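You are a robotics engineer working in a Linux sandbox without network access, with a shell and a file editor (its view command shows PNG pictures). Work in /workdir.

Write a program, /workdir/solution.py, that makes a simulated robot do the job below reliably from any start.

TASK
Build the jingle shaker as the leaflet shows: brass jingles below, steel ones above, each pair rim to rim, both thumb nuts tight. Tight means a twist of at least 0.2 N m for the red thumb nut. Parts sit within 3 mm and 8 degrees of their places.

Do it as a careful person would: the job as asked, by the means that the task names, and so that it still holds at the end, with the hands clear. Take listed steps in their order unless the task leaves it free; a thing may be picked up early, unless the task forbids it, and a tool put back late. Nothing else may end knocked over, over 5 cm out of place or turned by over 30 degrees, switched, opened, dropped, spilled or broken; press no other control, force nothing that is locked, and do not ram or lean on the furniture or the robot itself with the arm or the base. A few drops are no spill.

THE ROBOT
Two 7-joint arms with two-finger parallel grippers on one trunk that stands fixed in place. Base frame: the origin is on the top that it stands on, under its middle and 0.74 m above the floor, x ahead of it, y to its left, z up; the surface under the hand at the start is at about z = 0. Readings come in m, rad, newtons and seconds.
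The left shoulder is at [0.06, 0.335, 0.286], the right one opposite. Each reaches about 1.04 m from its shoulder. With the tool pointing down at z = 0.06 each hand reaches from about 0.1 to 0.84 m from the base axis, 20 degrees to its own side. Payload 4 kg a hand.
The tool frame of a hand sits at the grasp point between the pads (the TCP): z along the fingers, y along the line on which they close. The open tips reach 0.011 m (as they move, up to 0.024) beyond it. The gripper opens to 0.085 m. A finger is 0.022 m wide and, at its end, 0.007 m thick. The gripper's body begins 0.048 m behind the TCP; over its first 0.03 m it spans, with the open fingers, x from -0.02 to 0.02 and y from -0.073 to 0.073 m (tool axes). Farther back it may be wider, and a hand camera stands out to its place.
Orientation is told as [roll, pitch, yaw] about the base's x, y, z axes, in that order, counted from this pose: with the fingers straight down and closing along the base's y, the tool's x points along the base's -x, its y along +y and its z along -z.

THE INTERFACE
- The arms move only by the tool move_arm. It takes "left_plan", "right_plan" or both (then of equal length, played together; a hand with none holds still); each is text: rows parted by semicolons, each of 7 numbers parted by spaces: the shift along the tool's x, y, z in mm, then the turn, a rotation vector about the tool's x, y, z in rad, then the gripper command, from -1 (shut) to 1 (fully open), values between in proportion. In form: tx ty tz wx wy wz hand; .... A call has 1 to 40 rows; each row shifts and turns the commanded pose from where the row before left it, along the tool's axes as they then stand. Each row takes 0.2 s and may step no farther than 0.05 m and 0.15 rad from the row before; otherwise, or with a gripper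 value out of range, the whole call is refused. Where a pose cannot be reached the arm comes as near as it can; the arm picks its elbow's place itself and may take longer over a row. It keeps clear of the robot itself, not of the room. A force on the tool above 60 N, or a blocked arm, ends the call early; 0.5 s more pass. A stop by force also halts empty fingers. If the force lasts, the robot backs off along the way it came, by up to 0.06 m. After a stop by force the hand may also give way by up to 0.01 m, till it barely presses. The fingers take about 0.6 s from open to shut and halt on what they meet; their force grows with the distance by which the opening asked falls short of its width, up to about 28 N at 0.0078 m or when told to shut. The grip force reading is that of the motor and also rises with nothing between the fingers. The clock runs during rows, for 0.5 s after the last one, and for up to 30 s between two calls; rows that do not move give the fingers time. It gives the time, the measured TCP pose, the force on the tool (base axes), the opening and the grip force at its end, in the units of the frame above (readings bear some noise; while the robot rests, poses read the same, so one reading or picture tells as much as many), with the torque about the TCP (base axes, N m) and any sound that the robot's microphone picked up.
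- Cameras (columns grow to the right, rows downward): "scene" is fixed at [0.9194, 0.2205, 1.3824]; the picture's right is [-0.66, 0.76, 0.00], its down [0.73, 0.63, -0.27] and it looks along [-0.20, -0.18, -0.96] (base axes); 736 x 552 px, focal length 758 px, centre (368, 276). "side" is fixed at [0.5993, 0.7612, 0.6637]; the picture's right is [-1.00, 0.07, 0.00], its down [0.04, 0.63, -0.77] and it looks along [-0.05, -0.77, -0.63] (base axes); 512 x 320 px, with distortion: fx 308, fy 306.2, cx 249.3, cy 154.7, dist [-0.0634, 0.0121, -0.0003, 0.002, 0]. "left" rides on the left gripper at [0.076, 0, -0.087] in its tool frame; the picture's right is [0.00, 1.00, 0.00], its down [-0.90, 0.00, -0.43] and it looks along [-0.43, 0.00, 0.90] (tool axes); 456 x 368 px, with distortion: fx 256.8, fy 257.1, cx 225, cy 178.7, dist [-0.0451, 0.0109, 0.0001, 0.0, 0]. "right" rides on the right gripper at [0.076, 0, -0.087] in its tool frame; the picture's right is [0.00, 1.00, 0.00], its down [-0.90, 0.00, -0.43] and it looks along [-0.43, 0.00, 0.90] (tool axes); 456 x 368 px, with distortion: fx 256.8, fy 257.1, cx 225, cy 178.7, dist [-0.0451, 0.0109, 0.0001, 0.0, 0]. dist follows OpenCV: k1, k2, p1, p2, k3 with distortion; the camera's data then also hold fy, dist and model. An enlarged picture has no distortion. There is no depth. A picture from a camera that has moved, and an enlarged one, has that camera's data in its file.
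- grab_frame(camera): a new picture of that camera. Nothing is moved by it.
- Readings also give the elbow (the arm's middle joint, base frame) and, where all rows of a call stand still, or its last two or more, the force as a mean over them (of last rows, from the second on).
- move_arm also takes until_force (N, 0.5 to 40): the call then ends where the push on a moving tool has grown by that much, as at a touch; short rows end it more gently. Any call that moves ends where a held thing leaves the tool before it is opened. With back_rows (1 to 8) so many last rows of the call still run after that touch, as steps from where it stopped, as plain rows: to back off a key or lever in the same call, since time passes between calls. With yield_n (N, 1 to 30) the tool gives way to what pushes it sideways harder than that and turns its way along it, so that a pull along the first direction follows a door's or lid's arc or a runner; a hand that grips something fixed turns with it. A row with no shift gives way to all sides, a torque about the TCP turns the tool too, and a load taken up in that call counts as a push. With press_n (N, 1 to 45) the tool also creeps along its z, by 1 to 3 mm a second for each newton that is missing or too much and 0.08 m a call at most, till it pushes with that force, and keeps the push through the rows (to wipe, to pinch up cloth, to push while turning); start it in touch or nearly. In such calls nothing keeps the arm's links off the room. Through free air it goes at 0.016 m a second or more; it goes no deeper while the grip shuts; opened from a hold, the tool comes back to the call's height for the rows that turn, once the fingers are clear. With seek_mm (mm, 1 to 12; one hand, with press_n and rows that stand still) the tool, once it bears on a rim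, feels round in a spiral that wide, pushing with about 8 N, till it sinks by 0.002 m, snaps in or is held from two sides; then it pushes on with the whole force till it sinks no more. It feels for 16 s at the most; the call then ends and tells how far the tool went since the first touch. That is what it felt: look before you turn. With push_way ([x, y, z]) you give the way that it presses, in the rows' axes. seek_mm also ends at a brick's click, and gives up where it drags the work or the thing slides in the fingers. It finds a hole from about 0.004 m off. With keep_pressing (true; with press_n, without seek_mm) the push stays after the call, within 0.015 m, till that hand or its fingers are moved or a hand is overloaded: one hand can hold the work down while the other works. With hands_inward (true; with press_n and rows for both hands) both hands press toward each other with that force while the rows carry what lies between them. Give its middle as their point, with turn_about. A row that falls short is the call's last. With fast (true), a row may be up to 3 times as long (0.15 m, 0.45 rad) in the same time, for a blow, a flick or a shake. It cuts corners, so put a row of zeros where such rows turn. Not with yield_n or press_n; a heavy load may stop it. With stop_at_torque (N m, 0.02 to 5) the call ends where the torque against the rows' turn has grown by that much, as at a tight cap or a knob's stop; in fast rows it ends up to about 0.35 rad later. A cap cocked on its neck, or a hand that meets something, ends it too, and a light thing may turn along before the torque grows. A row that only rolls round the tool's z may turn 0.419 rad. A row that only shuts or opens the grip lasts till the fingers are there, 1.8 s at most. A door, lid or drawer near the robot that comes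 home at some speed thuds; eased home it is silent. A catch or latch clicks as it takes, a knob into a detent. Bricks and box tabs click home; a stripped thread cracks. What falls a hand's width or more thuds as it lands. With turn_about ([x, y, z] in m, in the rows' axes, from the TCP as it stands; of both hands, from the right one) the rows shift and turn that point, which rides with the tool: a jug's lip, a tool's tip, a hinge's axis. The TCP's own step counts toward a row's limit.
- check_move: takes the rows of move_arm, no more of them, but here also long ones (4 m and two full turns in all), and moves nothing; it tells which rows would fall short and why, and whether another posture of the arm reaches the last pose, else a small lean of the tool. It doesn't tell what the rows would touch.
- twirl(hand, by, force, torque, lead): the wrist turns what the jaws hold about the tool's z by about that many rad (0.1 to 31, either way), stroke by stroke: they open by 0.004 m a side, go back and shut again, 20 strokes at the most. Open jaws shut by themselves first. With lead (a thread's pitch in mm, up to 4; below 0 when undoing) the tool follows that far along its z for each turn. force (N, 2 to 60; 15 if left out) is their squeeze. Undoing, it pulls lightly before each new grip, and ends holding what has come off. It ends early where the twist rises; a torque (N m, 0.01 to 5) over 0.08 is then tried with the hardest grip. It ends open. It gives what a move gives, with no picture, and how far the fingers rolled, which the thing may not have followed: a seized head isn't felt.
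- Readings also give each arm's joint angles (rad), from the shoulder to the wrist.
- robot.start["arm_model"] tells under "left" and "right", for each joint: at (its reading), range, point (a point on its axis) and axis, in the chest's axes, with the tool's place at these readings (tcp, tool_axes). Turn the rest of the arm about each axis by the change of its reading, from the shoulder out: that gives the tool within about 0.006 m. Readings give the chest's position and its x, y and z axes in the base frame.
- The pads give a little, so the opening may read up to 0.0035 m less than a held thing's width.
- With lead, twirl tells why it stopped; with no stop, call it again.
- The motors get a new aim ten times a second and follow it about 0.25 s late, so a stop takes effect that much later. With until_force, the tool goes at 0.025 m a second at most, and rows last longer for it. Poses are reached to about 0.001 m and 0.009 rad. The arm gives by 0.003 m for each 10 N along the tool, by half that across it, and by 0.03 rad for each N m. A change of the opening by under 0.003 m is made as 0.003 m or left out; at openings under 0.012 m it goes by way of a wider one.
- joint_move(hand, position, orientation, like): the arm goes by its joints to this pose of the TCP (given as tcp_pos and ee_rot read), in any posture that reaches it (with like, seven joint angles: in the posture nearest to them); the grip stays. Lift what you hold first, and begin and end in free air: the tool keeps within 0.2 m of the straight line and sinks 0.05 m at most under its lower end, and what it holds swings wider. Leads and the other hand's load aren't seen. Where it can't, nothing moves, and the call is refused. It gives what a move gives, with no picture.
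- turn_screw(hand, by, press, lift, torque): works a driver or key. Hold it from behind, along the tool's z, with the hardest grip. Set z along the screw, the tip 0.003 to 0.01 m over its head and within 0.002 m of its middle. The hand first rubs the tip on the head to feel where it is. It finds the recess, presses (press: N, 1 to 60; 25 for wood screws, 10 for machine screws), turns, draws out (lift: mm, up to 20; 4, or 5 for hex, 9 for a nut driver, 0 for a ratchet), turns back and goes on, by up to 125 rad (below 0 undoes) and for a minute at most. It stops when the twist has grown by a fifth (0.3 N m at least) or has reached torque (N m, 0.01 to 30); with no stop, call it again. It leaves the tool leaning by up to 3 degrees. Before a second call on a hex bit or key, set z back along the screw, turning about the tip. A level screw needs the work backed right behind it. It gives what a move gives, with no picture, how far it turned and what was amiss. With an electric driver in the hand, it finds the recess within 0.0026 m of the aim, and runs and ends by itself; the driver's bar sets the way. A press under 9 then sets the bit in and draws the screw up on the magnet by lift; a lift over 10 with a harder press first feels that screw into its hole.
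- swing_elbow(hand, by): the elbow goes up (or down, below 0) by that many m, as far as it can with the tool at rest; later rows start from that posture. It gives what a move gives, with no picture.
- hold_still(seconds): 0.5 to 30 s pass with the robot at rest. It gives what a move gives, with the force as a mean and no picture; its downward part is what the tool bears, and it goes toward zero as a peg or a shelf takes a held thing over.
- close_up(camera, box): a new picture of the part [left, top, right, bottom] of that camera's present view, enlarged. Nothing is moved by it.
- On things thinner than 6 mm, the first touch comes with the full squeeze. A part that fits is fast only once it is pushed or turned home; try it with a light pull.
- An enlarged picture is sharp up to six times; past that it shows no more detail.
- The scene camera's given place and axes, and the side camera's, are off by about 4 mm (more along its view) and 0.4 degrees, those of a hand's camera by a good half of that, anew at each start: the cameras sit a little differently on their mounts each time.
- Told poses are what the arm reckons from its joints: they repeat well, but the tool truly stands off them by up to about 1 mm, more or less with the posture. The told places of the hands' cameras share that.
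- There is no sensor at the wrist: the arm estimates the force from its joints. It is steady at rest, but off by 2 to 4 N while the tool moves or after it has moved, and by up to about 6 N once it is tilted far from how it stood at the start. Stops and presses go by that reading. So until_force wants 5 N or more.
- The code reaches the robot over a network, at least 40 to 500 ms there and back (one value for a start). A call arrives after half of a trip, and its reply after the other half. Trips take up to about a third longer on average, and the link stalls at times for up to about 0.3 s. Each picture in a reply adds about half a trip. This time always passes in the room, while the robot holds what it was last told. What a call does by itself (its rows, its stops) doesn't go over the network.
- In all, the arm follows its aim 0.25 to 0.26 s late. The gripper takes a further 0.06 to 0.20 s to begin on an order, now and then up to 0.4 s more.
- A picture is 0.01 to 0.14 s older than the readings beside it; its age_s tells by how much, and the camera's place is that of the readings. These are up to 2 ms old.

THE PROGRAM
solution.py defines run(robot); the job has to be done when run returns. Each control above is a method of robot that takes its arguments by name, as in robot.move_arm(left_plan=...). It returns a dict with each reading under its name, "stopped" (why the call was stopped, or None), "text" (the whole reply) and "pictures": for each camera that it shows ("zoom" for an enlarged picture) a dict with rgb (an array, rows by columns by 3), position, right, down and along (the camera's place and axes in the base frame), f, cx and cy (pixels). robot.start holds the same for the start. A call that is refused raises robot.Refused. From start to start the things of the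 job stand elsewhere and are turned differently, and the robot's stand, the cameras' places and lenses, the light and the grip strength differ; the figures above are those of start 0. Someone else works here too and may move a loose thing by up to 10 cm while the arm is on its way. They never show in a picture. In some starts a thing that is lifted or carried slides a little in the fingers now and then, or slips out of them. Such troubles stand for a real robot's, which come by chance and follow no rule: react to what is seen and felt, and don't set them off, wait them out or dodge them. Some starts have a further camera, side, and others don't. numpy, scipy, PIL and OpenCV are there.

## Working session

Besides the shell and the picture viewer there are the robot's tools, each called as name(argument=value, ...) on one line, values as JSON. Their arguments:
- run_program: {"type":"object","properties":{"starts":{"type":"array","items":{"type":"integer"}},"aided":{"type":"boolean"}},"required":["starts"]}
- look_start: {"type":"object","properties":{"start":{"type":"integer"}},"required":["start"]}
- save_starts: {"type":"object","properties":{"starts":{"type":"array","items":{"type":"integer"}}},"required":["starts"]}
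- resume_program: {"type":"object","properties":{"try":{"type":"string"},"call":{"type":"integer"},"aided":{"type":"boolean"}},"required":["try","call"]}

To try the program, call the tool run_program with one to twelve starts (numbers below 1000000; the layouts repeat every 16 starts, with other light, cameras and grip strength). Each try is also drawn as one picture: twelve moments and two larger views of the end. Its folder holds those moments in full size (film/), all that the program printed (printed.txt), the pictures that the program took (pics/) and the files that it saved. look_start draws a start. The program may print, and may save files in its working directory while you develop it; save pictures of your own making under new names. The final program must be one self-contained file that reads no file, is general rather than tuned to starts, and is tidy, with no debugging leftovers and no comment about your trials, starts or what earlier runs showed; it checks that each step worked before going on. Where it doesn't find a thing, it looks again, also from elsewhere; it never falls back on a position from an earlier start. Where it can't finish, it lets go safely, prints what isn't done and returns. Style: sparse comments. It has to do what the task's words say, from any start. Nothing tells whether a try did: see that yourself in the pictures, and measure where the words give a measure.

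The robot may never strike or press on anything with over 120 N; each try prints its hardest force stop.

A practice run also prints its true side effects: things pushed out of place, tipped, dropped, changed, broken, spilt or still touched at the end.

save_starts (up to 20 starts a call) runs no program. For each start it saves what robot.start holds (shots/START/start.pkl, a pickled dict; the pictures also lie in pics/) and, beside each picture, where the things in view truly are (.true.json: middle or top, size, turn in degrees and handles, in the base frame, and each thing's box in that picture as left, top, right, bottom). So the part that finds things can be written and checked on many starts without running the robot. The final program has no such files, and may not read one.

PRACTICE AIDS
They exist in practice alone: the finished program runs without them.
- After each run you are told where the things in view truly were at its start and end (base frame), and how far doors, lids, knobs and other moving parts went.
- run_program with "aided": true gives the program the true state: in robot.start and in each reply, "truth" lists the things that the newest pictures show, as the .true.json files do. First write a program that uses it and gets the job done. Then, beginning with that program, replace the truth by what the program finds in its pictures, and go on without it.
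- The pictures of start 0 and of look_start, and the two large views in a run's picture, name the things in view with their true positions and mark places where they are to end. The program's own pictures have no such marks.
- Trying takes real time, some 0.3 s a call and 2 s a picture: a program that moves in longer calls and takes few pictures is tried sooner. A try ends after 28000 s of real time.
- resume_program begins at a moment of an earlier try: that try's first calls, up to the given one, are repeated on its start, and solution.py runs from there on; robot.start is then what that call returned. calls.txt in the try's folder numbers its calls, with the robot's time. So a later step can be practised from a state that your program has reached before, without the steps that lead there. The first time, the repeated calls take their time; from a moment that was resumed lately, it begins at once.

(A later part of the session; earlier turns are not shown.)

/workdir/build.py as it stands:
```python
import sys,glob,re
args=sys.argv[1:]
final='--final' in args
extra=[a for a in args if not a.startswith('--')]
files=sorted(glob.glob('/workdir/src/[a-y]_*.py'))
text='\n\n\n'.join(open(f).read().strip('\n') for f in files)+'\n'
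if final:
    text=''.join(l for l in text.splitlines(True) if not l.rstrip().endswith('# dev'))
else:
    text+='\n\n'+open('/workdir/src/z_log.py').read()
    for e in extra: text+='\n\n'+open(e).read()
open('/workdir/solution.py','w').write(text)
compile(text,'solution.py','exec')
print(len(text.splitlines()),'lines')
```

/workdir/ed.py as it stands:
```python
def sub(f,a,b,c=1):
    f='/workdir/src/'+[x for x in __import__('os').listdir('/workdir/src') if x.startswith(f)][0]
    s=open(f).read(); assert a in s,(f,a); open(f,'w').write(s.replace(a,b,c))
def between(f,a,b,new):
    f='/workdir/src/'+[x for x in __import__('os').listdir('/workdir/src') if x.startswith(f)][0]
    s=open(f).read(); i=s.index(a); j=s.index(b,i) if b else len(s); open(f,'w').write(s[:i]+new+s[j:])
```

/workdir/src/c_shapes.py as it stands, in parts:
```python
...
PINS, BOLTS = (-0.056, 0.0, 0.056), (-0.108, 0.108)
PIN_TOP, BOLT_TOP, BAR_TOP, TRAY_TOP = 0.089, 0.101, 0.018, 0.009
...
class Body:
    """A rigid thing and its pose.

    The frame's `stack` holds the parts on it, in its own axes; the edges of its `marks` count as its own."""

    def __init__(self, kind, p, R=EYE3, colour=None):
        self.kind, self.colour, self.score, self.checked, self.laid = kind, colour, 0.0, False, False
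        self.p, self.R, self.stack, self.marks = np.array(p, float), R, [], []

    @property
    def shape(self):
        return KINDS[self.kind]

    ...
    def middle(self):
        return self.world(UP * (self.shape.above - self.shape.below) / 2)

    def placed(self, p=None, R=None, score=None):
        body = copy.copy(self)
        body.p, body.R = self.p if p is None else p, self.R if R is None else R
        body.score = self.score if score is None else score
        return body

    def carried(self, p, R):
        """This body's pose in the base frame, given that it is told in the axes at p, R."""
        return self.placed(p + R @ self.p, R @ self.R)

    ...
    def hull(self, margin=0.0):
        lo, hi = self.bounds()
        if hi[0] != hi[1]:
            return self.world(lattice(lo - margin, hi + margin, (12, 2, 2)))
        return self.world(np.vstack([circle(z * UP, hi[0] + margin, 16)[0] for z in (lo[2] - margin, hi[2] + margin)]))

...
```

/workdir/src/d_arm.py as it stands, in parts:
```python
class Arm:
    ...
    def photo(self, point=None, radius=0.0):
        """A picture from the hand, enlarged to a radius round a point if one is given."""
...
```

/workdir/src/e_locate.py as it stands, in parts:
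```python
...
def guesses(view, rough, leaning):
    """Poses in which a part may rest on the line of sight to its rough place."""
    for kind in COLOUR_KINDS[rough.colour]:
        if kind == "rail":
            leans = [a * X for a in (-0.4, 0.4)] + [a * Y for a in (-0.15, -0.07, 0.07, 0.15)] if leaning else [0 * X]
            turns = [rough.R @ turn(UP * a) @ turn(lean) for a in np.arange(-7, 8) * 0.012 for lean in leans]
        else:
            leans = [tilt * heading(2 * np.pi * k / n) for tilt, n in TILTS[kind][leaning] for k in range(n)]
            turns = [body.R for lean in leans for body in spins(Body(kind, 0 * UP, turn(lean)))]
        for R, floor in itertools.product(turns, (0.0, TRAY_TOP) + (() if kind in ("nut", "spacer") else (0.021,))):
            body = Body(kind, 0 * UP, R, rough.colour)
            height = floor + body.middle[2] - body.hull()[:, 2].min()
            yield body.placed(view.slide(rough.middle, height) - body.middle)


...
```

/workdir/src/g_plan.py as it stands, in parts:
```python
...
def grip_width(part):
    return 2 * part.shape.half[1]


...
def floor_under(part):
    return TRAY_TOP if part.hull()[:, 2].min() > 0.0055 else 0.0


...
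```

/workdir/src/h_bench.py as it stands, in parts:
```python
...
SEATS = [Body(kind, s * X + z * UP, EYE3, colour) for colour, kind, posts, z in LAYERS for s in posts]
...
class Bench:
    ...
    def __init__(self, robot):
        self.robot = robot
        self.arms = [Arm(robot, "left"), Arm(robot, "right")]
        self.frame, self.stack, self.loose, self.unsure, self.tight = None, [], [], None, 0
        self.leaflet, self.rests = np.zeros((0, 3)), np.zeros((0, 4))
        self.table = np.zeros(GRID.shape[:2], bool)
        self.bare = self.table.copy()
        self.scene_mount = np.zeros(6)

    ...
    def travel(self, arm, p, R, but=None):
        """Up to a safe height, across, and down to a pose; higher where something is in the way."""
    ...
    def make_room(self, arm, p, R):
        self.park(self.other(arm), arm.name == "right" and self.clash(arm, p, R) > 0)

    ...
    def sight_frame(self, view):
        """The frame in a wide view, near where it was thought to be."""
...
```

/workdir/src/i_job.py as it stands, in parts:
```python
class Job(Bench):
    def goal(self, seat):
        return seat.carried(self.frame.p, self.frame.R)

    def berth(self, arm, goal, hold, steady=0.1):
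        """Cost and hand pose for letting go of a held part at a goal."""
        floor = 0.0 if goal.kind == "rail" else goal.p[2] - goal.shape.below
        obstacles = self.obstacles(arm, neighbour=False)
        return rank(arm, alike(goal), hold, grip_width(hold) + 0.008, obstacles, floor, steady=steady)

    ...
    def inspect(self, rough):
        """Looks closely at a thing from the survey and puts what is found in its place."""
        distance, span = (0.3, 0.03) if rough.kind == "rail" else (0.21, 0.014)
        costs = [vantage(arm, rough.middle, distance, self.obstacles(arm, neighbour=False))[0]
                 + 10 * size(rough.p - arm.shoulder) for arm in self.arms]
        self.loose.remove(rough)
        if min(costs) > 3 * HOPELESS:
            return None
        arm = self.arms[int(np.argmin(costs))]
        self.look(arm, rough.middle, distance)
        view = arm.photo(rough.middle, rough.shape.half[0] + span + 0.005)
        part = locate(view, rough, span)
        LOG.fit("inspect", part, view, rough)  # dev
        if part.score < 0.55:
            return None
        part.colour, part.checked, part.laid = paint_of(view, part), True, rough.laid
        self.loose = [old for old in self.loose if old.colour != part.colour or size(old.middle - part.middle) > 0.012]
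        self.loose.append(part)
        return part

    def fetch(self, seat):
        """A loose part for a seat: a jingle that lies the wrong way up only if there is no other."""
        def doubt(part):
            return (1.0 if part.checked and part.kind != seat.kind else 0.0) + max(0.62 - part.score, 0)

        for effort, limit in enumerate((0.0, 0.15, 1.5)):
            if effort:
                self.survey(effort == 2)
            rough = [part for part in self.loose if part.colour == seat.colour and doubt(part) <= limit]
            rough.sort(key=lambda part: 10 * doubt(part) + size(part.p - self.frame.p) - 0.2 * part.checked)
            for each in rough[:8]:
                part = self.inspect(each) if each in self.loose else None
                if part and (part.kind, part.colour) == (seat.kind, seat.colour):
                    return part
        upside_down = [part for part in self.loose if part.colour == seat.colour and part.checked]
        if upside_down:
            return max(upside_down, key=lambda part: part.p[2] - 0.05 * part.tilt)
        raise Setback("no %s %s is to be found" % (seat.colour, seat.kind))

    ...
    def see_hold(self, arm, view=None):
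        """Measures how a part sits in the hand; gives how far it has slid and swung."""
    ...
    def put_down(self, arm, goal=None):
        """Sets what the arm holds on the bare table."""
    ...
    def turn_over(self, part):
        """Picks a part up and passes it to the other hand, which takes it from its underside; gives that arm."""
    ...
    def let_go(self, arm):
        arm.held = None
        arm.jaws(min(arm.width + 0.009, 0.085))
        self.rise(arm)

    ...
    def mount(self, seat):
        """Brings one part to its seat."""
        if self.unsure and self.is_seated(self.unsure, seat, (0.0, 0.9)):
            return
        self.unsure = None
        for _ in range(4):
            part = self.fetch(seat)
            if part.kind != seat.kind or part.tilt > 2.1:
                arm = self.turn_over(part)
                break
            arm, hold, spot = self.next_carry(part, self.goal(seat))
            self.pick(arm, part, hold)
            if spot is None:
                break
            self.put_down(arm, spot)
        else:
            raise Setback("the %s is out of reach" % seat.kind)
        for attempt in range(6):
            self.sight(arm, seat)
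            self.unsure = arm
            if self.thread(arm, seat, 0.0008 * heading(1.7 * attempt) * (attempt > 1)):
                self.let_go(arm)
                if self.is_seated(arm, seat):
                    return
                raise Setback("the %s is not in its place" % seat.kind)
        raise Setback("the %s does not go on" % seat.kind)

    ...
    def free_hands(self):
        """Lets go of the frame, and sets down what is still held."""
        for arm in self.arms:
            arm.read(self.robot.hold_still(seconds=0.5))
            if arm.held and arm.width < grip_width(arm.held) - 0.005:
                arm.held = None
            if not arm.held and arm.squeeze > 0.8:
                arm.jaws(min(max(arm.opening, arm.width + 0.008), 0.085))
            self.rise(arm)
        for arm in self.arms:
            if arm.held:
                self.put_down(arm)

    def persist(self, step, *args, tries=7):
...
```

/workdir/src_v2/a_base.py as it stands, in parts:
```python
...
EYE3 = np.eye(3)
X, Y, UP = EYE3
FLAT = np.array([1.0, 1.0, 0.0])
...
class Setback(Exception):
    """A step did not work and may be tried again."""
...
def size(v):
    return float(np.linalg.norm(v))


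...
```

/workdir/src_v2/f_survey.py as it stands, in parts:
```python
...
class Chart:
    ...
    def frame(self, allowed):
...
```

View /workdir/runs/019_start12/film.png

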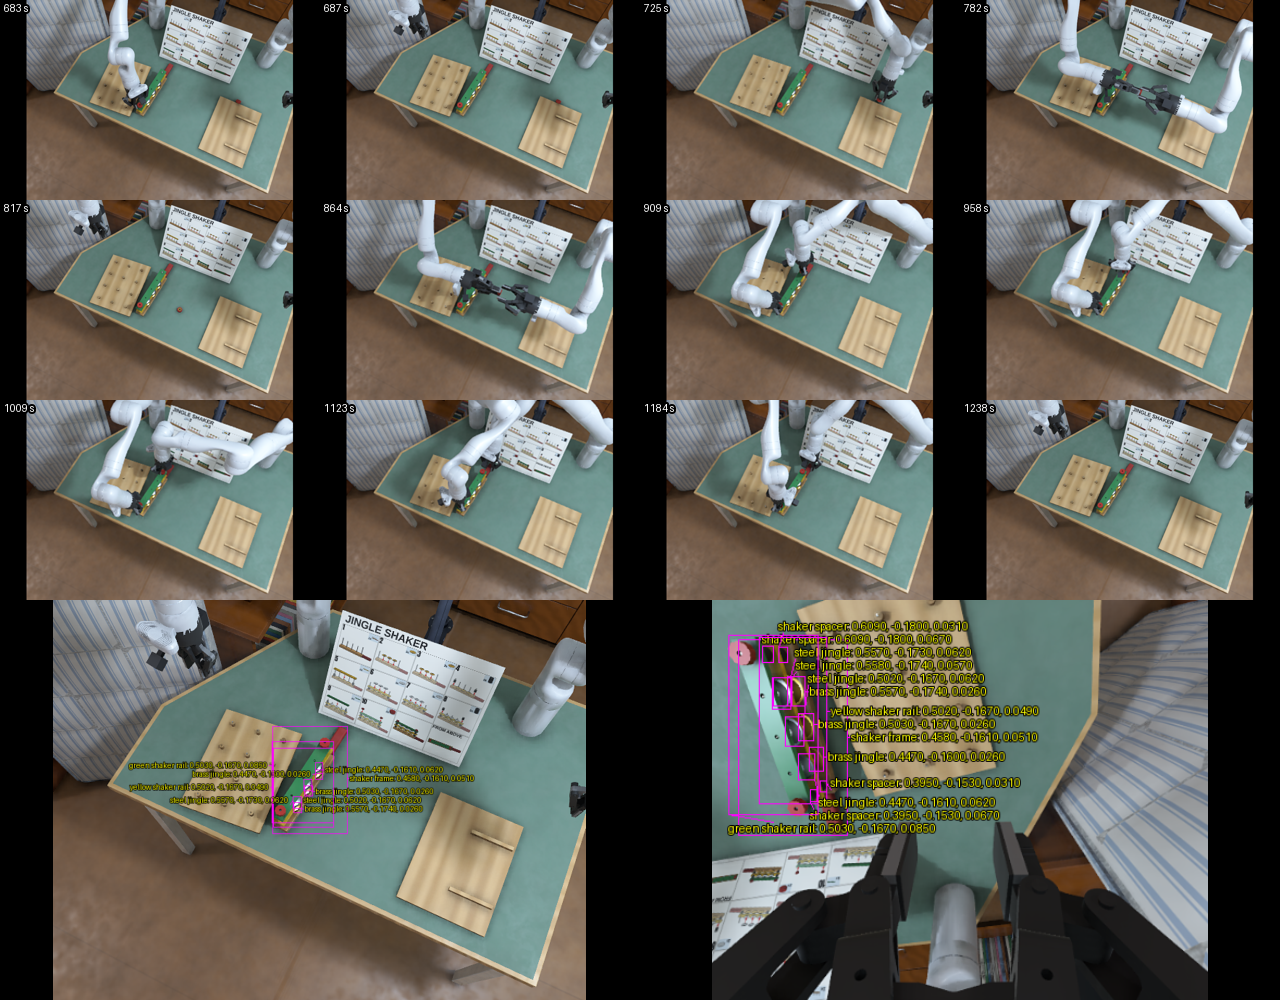

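```bash
cd /workdir && grep -h -B3 -E "left the tool|slipped out" runs/0*/printed.txt | grep -v Setback | sed -E 's/ e \[.*Tz [-0-9.]+//; s/q \[.*gap [0-9-]+//' | cut -c1-150
```

```text
l t 269.1 p [0.5069 0.3086 0.0517] err [0.2 0.4 3.3] [-3 -2 -5] F [0.5 0.4 1.9] T [-0.14, -0.22, -0.17] w 0.0319 27.8 q [ 0.09  0.67  0.06  1.84 -0.07
l t 270.6 p [0.5067 0.3086 0.066 ] err [0.  0.4 2.6] [-3  0 -5] F [-0.6  2.5  0.6] T [-0.32, -0.06, -0.09] w 0.0319 27.6 q [ 0.09  0.64  0.06  1.83 -0
l t 272.0 p [0.5063 0.3087 0.1629] err [-0.4  0.5  2.9] [-3 -2 -5] F [ 1.1  0.8 -0.9] T [-0.15, 0.16, -0.09] w 0.0319 28.4 q [ 0.1   0.48  0.08  1.73 
l t 274.7 p [ 0.4689 -0.0615  0.1432] err [-1.9  0.1  2. ] [ 6  2 -8] F [-0.8  1.2  1.4] T [-0.2, -0.09, -0.17] w 0.0 19.9 q [ 0.7   0.76 -0.13  1.28 
--
r t 40.1 p [ 0.3598 -0.1992  0.027 ] err [-0.2  0.8  0.3] [-2  3  3] F [0.6 1.2 0.5] T [-0.29, 0.23, 0.03] w 0.0504 0.1 q [ 0.37  0.59 -0.05  2.24  0.
r t 41.2 p [ 0.3607 -0.1999  0.0272] err [0.7 0.1 0.5] [-1  0  1] F [0.2 1.4 0.2] T [-0.33, 0.19, 0.0] w 0.0504 0.0 q [ 0.36  0.59 -0.05  2.24  0.1   
r t 43.1 p [ 0.3602 -0.2003  0.0217] err [ 0.2 -0.3 -0. ] [-2  3  1] F [1.8 0.3 0.7] T [-0.06, 0.28, 0.05] w 0.0504 0.1 q [ 0.37  0.6  -0.05  2.25  0.
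r t 44.8 p [ 0.361  -0.1996  0.0266] err [1.  0.4 4.9] [ 2 -3  1] F [ 0.7 -1.8  2.6] T [0.16, 0.01, 0.02] w 0.03 0.0 q [ 0.36  0.59 -0.06  2.25  0.1  
--
r t 60.3 p [ 0.3605 -0.1996  0.0264] err [0.5 0.4 1.7] [ 1 -3  3] F [0.6 0.2 0.1] T [-0.13, 0.02, 0.01] w 0.0501 0.1 q [ 0.36  0.59 -0.06  2.25  0.11 
r t 62.2 p [ 0.36   -0.1999  0.0204] err [0.  0.1 0.7] [ 1 -3  2] F [ 2.3 -0.2  0.6] T [-0.06, 0.25, 0.16] w 0.0504 0.0 q [ 0.36  0.61 -0.05  2.26  0.
r t 64.0 p [ 0.3604 -0.1997  0.026 ] err [0.4 0.3 6.3] [ 4 -4  4] F [-1.3  2.4 14.6] T [-0.36, 0.24, -0.09] w 0.028 5.5 q [ 0.36  0.59 -0.06  2.25  0.
r t 65.4 p [ 0.3597 -0.2001  0.033 ] err [-0.3 -0.1 -6.7] [ 2 -1  2] F [ 1.8  2.  -1.2] T [-0.36, 0.19, -0.14] w 0.0297 0.1 q [ 0.35  0.57 -0.07  2.25
--
r t 25.6 p [ 0.3598 -0.1993  0.0215] err [-0.5  0.5  0.1] [ 2 -1  2] F [1.  0.6 0.9] T [-0.14, 0.09, 0.03] w 0.0473 0.0 q [ 0.37  0.6  -0.05  2.25  0.
r t 27.2 p [ 0.3602 -0.1994  0.021 ] err [-0.1  0.4  2.6] [0 0 2] F [-0.9 -0.3  6. ] T [-0.08, -0.04, -0.02] w 0.0473 0.4 q [ 0.37  0.61 -0.05  2.25  
r t 30.1 p [ 0.3611 -0.1994  0.0237] err [0.8 0.4 5.3] [9 3 0] F [-1.   0.4 15.3] T [-0.17, 0.13, -0.15] w 0.0372 6.3 q [ 0.35  0.6  -0.06  2.25  0.09
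r t 31.4 p [ 0.3595 -0.2     0.0309] err [ -0.8  -0.2 -10.5] [5 1 0] F [-0.4 -0.2 -2.1] T [-0.09, -0.05, -0.16] w 0.0353 0.6 q [ 0.35  0.58 -0.06  2.2
--
r t 47.7 p [ 0.3609 -0.2007  0.028 ] err [ 0.6 -0.9  6.6] [2 5 1] F [ 1.2 -0.3 -0.4] T [-0.13, 0.2, -0.05] w 0.0484 0.0 q [ 0.35  0.59 -0.07  2.24  0.
r t 49.9 p [ 0.3611 -0.2006  0.0208] err [ 0.8 -0.8  9.4] [1 2 2] F [1.7 0.6 8. ] T [-0.31, 0.33, -0.01] w 0.0487 0.3 q [ 0.36  0.61 -0.06  2.25  0.11
r t 50.9 p [ 0.3614 -0.2001  0.0246] err [ 1.1 -0.3 13.2] [3 3 2] F [2.6 0.4 4.5] T [-0.15, 0.37, -0.2] w 0.0339 3.1 q [ 0.35  0.6  -0.06  2.24  0.11 
r t 52.2 p [ 0.3613 -0.2004  0.0349] err [ 1.  -0.6 -6.5] [2 4 2] F [ 2.3 -0.4 -0.8] T [-0.08, 0.24, -0.06] w 0.0361 0.2 q [ 0.35  0.57 -0.07  2.24  0
--
r t 53.9 p [ 0.3609 -0.2003  0.0437] err [ 0.6 -0.5 -6.3] [1 2 2] F [0.2 0.  0.6] T [-0.09, -0.03, -0.07] w 0.0479 0.0 q [-0.08  0.56 -0.38  2.4   0.0
r t 55.1 p [ 0.3625 -0.1968  0.0228] err [ 0.2 -1.4 -4.5] [-2  1  4] F [ 0.3 -1.2  7.1] T [-0.29, 0.16, -0.04] w 0.0479 0.3 q [-0.02  0.63 -0.33  2.4 
r t 57.2 p [ 0.3635 -0.1969  0.0233] err [ 1.2 -1.5 -0. ] [-6  3  7] F [-1.2 -1.2 17.6] T [-0.3, 0.32, -0.11] w 0.0445 6.0 q [-0.02  0.63 -0.33  2.4  
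r t 58.5 p [ 0.364  -0.1969  0.0234] err [ 1.7 -1.5  2.1] [-10   7   7] F [ 0.4 -0.5  0.7] T [-0.03, 0.06, -0.02] w 0.0445 0.7 q [-0.01  0.62 -0.32  2
r t 61.1 p [ 0.3644 -0.1969  0.0241] err [ 2.1 -1.5  2.8] [-4  7  8] F [2.7 0.2 4.1] T [-0.14, 0.39, 0.03] w 0.0423 1.9 q [-0.03  0.63 -0.34  2.39  0.
r t 62.5 p [ 0.3643 -0.1972  0.0371] err [ 2.  -1.8 -6.2] [-3  3  7] F [0.9 1.4 0.1] T [-0.28, 0.09, -0.2] w 0.0353 0.0 q [-0.05  0.59 -0.36  2.38  0.
--
r t 64.0 p [ 0.3626 -0.2016  0.0436] err [ 2.3 -1.8 -6.4] [-2  5  8] F [ 0.8  1.5 -0.1] T [-0.21, 0.04, -0.15] w 0.0484 0.1 q [-0.08  0.56 -0.39  2.39
r t 65.8 p [ 0.3649 -0.1975  0.0228] err [ 2.6 -2.1 -4.5] [-9  2  7] F [2.8 0.2 6.8] T [-0.39, 0.46, 0.06] w 0.0487 0.6 q [-0.01  0.63 -0.32  2.39  0.
r t 67.8 p [ 0.3648 -0.1972  0.0233] err [ 2.5 -1.8 -0. ] [-7  1 10] F [ 1.7 -1.2 18.6] T [-0.29, 0.72, 0.12] w 0.0451 4.3 q [-0.02  0.63 -0.33  2.39 
r t 69.4 p [ 0.3646 -0.1969  0.0235] err [ 2.3 -1.5  6.2] [-5  2 10] F [-1.1 -0.3  4.9] T [-0.17, 0.18, -0.03] w 0.0445 0.5 q [-0.02  0.63 -0.33  2.39
r t 71.9 p [ 0.365  -0.1968  0.027 ] err [ 2.7 -1.4  9.7] [-9  2 16] F [ 0.2 -0.5  5.8] T [-0.2, 0.3, -0.06] w 0.0316 0.6 q [-0.02  0.61 -0.34  2.39  
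--
    r 489.3 [ 0.6294 -0.2522  0.0371] w 0.0435 28.9   
    r 490.7 [ 0.6297 -0.2522  0.0579] w 0.0435 29.1   
  travel right [0.4469 0.0638 0.1388] cost 0.0 1
    r 493.2 [ 0.5695 -0.1492  0.1389] w 0.0 23.2  stopped in row 10 (right hand): the held thing left the tool; the commanded pose is now th {'heard':
--
    r 616.3 [0.2853 0.241  0.0455] w 0.0197 28.4   
    r 617.7 [0.2855 0.2405 0.0652] w 0.0197 28.7   
  travel right [ 0.3696 -0.0216  0.158 ] cost 0.0 1
    r 620.1 [0.3253 0.1157 0.1582] w 0.0 20.3  stopped in row 10 (right hand): the held thing left the tool; the commanded pose is now th {'heard': 't
--
    l 780.9 [0.6662 0.2286 0.0463] w 0.02 35.9   
    l 782.7 [0.6657 0.2289 0.0658] w 0.02 35.4   
  travel left [0.6116 0.0454 0.155 ] cost 0.0 1
    l 784.9 [0.6564 0.1965 0.1554] w 0.0 26.0  stopped in row 7 (left hand): the held thing left the tool; the commanded pose is now the  
--
    l 1091.5 [0.5108 0.3585 0.046 ] w 0.0321 36.0   
    l 1093.3 [0.5104 0.3586 0.0658] w 0.0321 36.5   
  travel left [0.5585 0.0674 0.1757] cost 0.0 1
    l 1096.5 [0.5435 0.1538 0.1656] w 0.0 25.9  stopped in row 12 (left hand): the held thing left the tool; the commanded pose is now the {'heard': '
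--
    l 1193.4 [0.6763 0.153  0.0296] w 0.0267 36.0   
    l 1195.1 [0.6768 0.1528 0.0499] w 0.0267 35.8   
  travel left [0.609  0.0616 0.1528] cost 0.0 1
    l 1197.7 [0.6552 0.1252 0.1506] w 0.0 25.6  stopped in row 8 (left hand): the held thing left the tool; the commanded pose is now the  {'heard': '
--
    l 321.4 [0.493  0.2981 0.0455] w 0.032 19.9   
    l 322.8 [0.4928 0.2976 0.0652] w 0.032 19.6   
  travel left [ 0.5177 -0.1232  0.1757] cost 0.0 1
    l 327.3 [ 0.518  -0.1239  0.175 ] w 0.0 15.4  stopped in row 20 (left hand): the held thing left the tool; the commanded pose is now the {'heard':
--
    r 739.5 [0.5709 0.0943 0.0252] w 0.0198 38.7   
    r 741.0 [0.5713 0.0948 0.0456] w 0.0198 38.9   
  travel right [0.3852 0.0075 0.0598] cost 0.1 1
    r 747.8 [0.3843 0.0072 0.1266] w 0.0 28.6  stopped in row 30 (right hand): the held thing left the tool; the commanded pose is now th {'heard': 't
--
    l 952.0 [0.5144 0.2225 0.0373] w 0.027 38.6   
    l 953.6 [0.5145 0.2224 0.0565] w 0.0258 0.1   
  travel left [ 0.3839 -0.0778  0.1456] cost 0.0 1
    l 954.4 [0.5148 0.2225 0.0617] w 0.0 28.2  stopped in row 1 (left hand): the held thing left the tool; the commanded pose is now the  
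```

```bash
cd /workdir && python - <<'E'
from ed import *
sub('c_','''        self.p, self.R, self.stack, self.marks = np.array(p, float), R, [], []
''','''        self.p, self.R, self.stack, self.marks, self.perch = np.array(p, float), R, [], [], 0.0
''')
sub('c_','''    The frame's `stack` holds the parts on it, in its own axes; the edges of its `marks` count as its own."""''',
'''    The frame's `stack` holds the parts on it, in its own axes; the edges of its `marks` count as its own.
    A part that has fallen on the frame has the height of what it lies on as its `perch`."""''')
sub('e_','''            body = Body(kind, 0 * UP, R, rough.colour)
            height = floor + body.middle[2] - body.hull()[:, 2].min()
''','''            body = Body(kind, 0 * UP, R, rough.colour)
            body.perch = rough.perch
            height = rough.perch + floor + body.middle[2] - body.hull()[:, 2].min()
''')
sub('e_','''[a * Y for a in (-0.15, -0.07, 0.07, 0.15)] if leaning''','''[a * Y for a in np.arange(-4, 5) * 0.08] if leaning''')
sub('g_','''    return TRAY_TOP if part.hull()[:, 2].min() > 0.0055 else 0.0''','''    return part.perch or (TRAY_TOP if part.hull()[:, 2].min() > 0.0055 else 0.0)''')
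sub('h_','''        self.frame, self.stack, self.loose, self.unsure, self.tight = None, [], [], None, 0
''','''        self.frame, self.stack, self.loose, self.lost, self.unsure, self.tight = None, [], [], None, None, 0
''')
sub('i_','''        if part.score < 0.55:
            return None
        part.colour''','''        if part.score < 0.55 or any(size(self.goal(seat).middle - part.middle) < 0.008 for seat in self.stack):
            return None
        part.colour''')
sub('i_','''    def fetch(self, seat):''','''    def stray(self):
        """The part that was lost, if it has fallen on the frame."""
        top = max([BAR_TOP] + [part.p[2] for part in self.stack if part.kind == "rail"])
        for s in (0.028, -0.028, 0.084, -0.084) + (PINS if self.lost.kind == "nut" else ()):
            rough = self.goal(self.lost.placed(s * X + (top + self.lost.shape.below) * UP, EYE3, 0.0))
            if size((rough.p - self.lost.p) * FLAT) < 0.15 and rough.kind != "rail":
                rough.perch = top
                self.loose.append(rough)
                part = self.inspect(rough)
                if part:
                    return part
        self.lost = None
        return None

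    def fetch(self, seat):''')
sub('i_','''        for effort, limit in enumerate((0.0, 0.15, 1.5)):''','''        stray = self.lost and self.stray()
        if stray:
            return stray
        for effort, limit in enumerate((0.0, 0.15, 1.5)):''')
sub('i_','''            if arm.held and arm.width < grip_width(arm.held) - 0.005:
                arm.held = None
''','''            if arm.held and arm.width < grip_width(arm.held) - 0.005:
                self.lost, arm.held = arm.held.carried(arm.p, arm.R), None
''')
E
grep -n "perch\|\.laid" src/*.py
```

```text
src/c_shapes.py:132:    A part that has fallen on the frame has the height of what it lies on as its `perch`."""
src/c_shapes.py:135:        self.kind, self.colour, self.score, self.checked, self.laid = kind, colour, 0.0, False, False
src/c_shapes.py:136:        self.p, self.R, self.stack, self.marks, self.perch = np.array(p, float), R, [], [], 0.0
src/e_locate.py:25:            body.perch = rough.perch
src/e_locate.py:26:            height = rough.perch + floor + body.middle[2] - body.hull()[:, 2].min()
src/g_plan.py:78:    return part.perch or (TRAY_TOP if part.hull()[:, 2].min() > 0.0055 else 0.0)
src/i_job.py:49:        if part.kind in ("spacer", "nut") and part.tilt > 1.2 and not part.laid:
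src/i_job.py:78:        part.colour, part.checked, part.laid = paint_of(view, part), True, rough.laid
src/i_job.py:89:                rough.perch = top
src/i_job.py:189:        part.laid = True
```

```bash
cd /workdir && python - <<'E'
from ed import *
sub('g_','''    return part.perch or (TRAY_TOP if part.hull()[:, 2].min() > 0.0055 else 0.0)''','''    return max([0.0] + [z for z in (TRAY_TOP, part.perch) if z < part.hull()[:, 2].min() + 0.0035])''')
sub('i_','        part.laid = True\n','        part.laid, part.perch = True, 0.0\n')
sub('i_','''            self.unsure = None
            self.persist(self.mount, seat)''','''            self.lost = self.unsure = None
            self.persist(self.mount, seat)''')
E
cat > /tmp/exp.py <<'E'
_old_build=Job.build; _old_sight=Job.sight; _old_prepare=Job.prepare
DROPS={1:0.028,4:-0.028,6:0.088,10:0.028,15:0.028,18:0.04}
def _sight(self,arm,seat):
    n=len(self.stack)
    if n in DROPS:
        s=DROPS.pop(n)
        top=max([BAR_TOP]+[q.p[2] for q in self.stack if q.kind=='rail'])
        g=self.goal(seat.placed(s*X+(top+seat.shape.below+(0.025 if n!=18 else 0.006))*UP))
        _,p,R=self.berth(arm,g,arm.held); self.make_room(arm,p,R)
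        self.travel(arm,np.r_[p[:2],0.16],R); self.see_hold(arm); self.frame=self.sight_frame(arm.photo())
        g=self.goal(seat.placed(s*X+(top+seat.shape.below+(0.025 if n!=18 else 0.006))*UP))
        _,p,R=self.berth(arm,g,arm.held,5.0); self.travel(arm,p,R)
        print('NOTE DROP',g.p); self.lost=g; self.let_go(arm)
        raise Setback('dropped on purpose')
    return _old_sight(self,arm,seat)
def _prepare(self):
    _old_prepare(self)
    part=self.fetch(SEATS[0]); arm=self.turn_over(part); self.put_down(arm)
Job.sight=_sight; Job.prepare=_prepare
E
python build.py /tmp/exp.py
```

```text
1733 lines
```

run_program(starts=[3])

```text
start 3: the program ran to its end; ended at 2111 s after 1119 calls; force stops 0; side effects: none; picture: runs/020_start3/film.png
truly, at the start (base frame, m): shaker frame middle [0.456, -0.059, 0.051], turned 171.0 degrees; brass jingle middle [0.569, -0.421, 0.025], turned 171.0 degrees; brass jingle middle [0.581, -0.346, 0.025], turned 171.0 degrees; brass jingle middle [0.594, -0.271, 0.025], turned 171.0 degrees; brass jingle middle [0.494, -0.409, 0.021], turned 171.0 degrees; brass jingle middle [0.506, -0.334, 0.021], turned 171.0 degrees; brass jingle middle [0.519, -0.259, 0.021], turned 171.0 degrees; shaker spacer middle [0.588, 0.114, 0.013], turned -113.0 degrees; shaker spacer middle [0.655, 0.215, 0.022], turned -39.0 degrees; yellow shaker rail middle [0.529, 0.305, 0.026], turned 175.0 degrees; steel jingle middle [0.419, -0.396, 0.025], turned 171.0 degrees; steel jingle middle [0.431, -0.321, 0.025], turned 171.0 degrees; steel jingle middle [0.444, -0.246, 0.025], turned 171.0 degrees; steel jingle middle [0.344, -0.384, 0.021], turned 171.0 degrees; steel jingle middle [0.356, -0.309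, 0.021], turned 171.0 degrees; steel jingle middle [0.369, -0.234, 0.021], turned 171.0 degrees
truly, at the end (base frame, m): shaker frame middle [0.456, -0.058, 0.051], turned 170.0 degrees; brass jingle middle [0.501, -0.067, 0.021], turned -159.0 degrees; brass jingle middle [0.556, -0.076, 0.021], turned 174.0 degrees; brass jingle middle [0.447, -0.056, 0.026], turned -125.0 degrees; brass jingle middle [0.446, -0.055, 0.021], turned -105.0 degrees; brass jingle middle [0.501, -0.067, 0.026], turned 172.0 degrees; brass jingle middle [0.557, -0.077, 0.026], turned 173.0 degrees; shaker spacer middle [0.394, -0.047, 0.031], turned -126.0 degrees; shaker spacer middle [0.394, -0.046, 0.067], turned -35.0 degrees; yellow shaker rail middle [0.5, -0.066, 0.049], turned 170.0 degrees; steel jingle middle [0.446, -0.055, 0.057], turned 172.0 degrees; steel jingle middle [0.5, -0.066, 0.057], turned -167.0 degrees; steel jingle middle [0.557, -0.076, 0.057], turned 171.0 degrees; steel jingle middle [0.447, -0.056, 0.062], turned 171.0 degrees; steel jingle middle [0.502, -0.065, 0.062], turned 171.0 degrees; steel jingle middle [0.556, -0.077, 0.062], turned -177.0 degrees
0.5  0.4 -0.4] [0 0 5] F [ 1.3 -0.9  1. ] Tz 0.02 w 0.0387 0.0 q [ 0.5  0.9  0.2  1.2 -0.2  1.1  0. ] ed 31 gap 111  
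    r 2085.2 [ 0.6077 -0.0861  0.1181] e [ 0.3 -0.3 -0.8] [-4 -1  5] F [1.1 1.1 1. ] Tz 0.06 w 0.0361 0.1 q [ 0.4  0.9 -0.1  1.2  0.1  1.1  0.3] ed 13 gap 117  
    r 2087.4 [ 0.6078 -0.0862  0.1188] e [ 0.4 -0.4 -0.1] [-2 -2 13] F [ 0.7 -2.   1.4] Tz 0.31 w 0.0268 33.5 q [ 0.7  0.9  0.5  1.2 -0.4  1.2 -0.2] ed 78 gap 104  
    r 2089.7 [ 0.6074 -0.0859  0.119 ] e [-0.  -0.1  0.2] [-1  4  6] F [-0.2  0.8  0.9] Tz -0.01 w 0.0356 0.1 q [ 0.3  0.9 -0.4  1.2  0.3  1.2  0.5] ed 58 gap 121  
    r 2091.5 [ 0.607  -0.0858  0.1189] e [-0.4  0.   0.1] [   9    4 1236] F [-0.4  1.2  1.1] Tz -0.14 w 0.0264 33.6 q [ 0.4  0.9 -0.1  1.2  0.1  1.1  0.3] ed 16 gap 118 stopped in row 3 (right hand): the torque grew by the amount asked; the commanded pose is  
    r 2093.0 [ 0.607  -0.086   0.1184] e [-0.4 -0.2 -0.2] [ 6 -2  5] F [-0.9  0.   1.5] Tz 0.02 w 0.0363 0.1 q [ 0.4  0.8 -0.   1.2  0.   1.1  0.2] ed 11 gap 117  
    r 2094.6 [ 0.6072 -0.0857  0.1185] e [-0.2  0.1 -0.1] [  0   0 593] F [-0.3  1.5  0.4] Tz -0.29 w 0.0268 33.7 q [ 0.4  0.8 -0.   1.2  0.   1.1  0.2] ed 10 gap 117 stopped in row 3 (right hand): the torque grew by the amount asked; the commanded pose is  
NOTE proofs 2 0.0003
    r 2096.1 [ 0.6072 -0.0857  0.1184] e [ 0.   0.  -0.1] [ 0  0 11] F [0.4 0.5 0.2] Tz -0.11 w 0.0361 0.1 q [ 0.4  0.8 -0.   1.2  0.   1.1  0.2] ed 11 gap 117  
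    r 2097.4 [ 0.6066 -0.0859  0.1399] e [-0.6 -0.2  0.1] [ 0  0 11] F [-0.1  1.3  1.3] Tz -0.03 w 0.0361 0.0 q [ 0.4  0.8 -0.   1.1  0.   1.2  0.2] ed 11 gap 118  
  FIT nut #266 nut red score 0.96 [607.8 -85.8 105.1] d [ 1.1  1.9 -0.2] tilt 0.5 
    l 2099.5 [ 0.3159 -0.0321  0.0264] e [ 0.6  1.  -0.4] [0 1 4] F [ 1.1 -3.6 -0.2] Tz 0.17 w 0.0376 0.1 q [ 1.3  0.7  0.3  2.  -0.2  0.3 -0.7] ed 56 gap 37  
    l 2102.2 [ 0.3156 -0.032   0.142 ] e [0.3 1.1 0.7] [-2  1  3] F [ 0.7 -2.2 -1.1] Tz -0.03 w 0.0376 0.1 q [ 1.4  0.5  0.4  1.9 -0.1  0.7 -0.8] ed 54 gap 45  
  travel left [0.47 0.42 0.39] cost 0.1 1
    l 2108.1 [0.4698 0.4217 0.3889] e [-0.2  1.7 -1.1] [-1  5  5] F [-0.4 -2.8  0.4] Tz -0.1 w 0.0376 0.1 q [ 0.4  0.3  0.9  1.3 -0.2  1.6  0.3] ed 72 gap 49  
  travel right [ 0.47 -0.42  0.39] cost 0.0 1
    r 2111.0 [ 0.4703 -0.4213  0.3891] e [ 0.3 -1.3 -0.9] [ 4 -3  2] F [0.8 0.6 1.1] Tz 0.04 w 0.0361 0.0 q [-0.1  0.3  0.2  1.3 -0.1  1.6  0.1] ed 14 gap 127  
The shaker is built and both nuts are tight.
```

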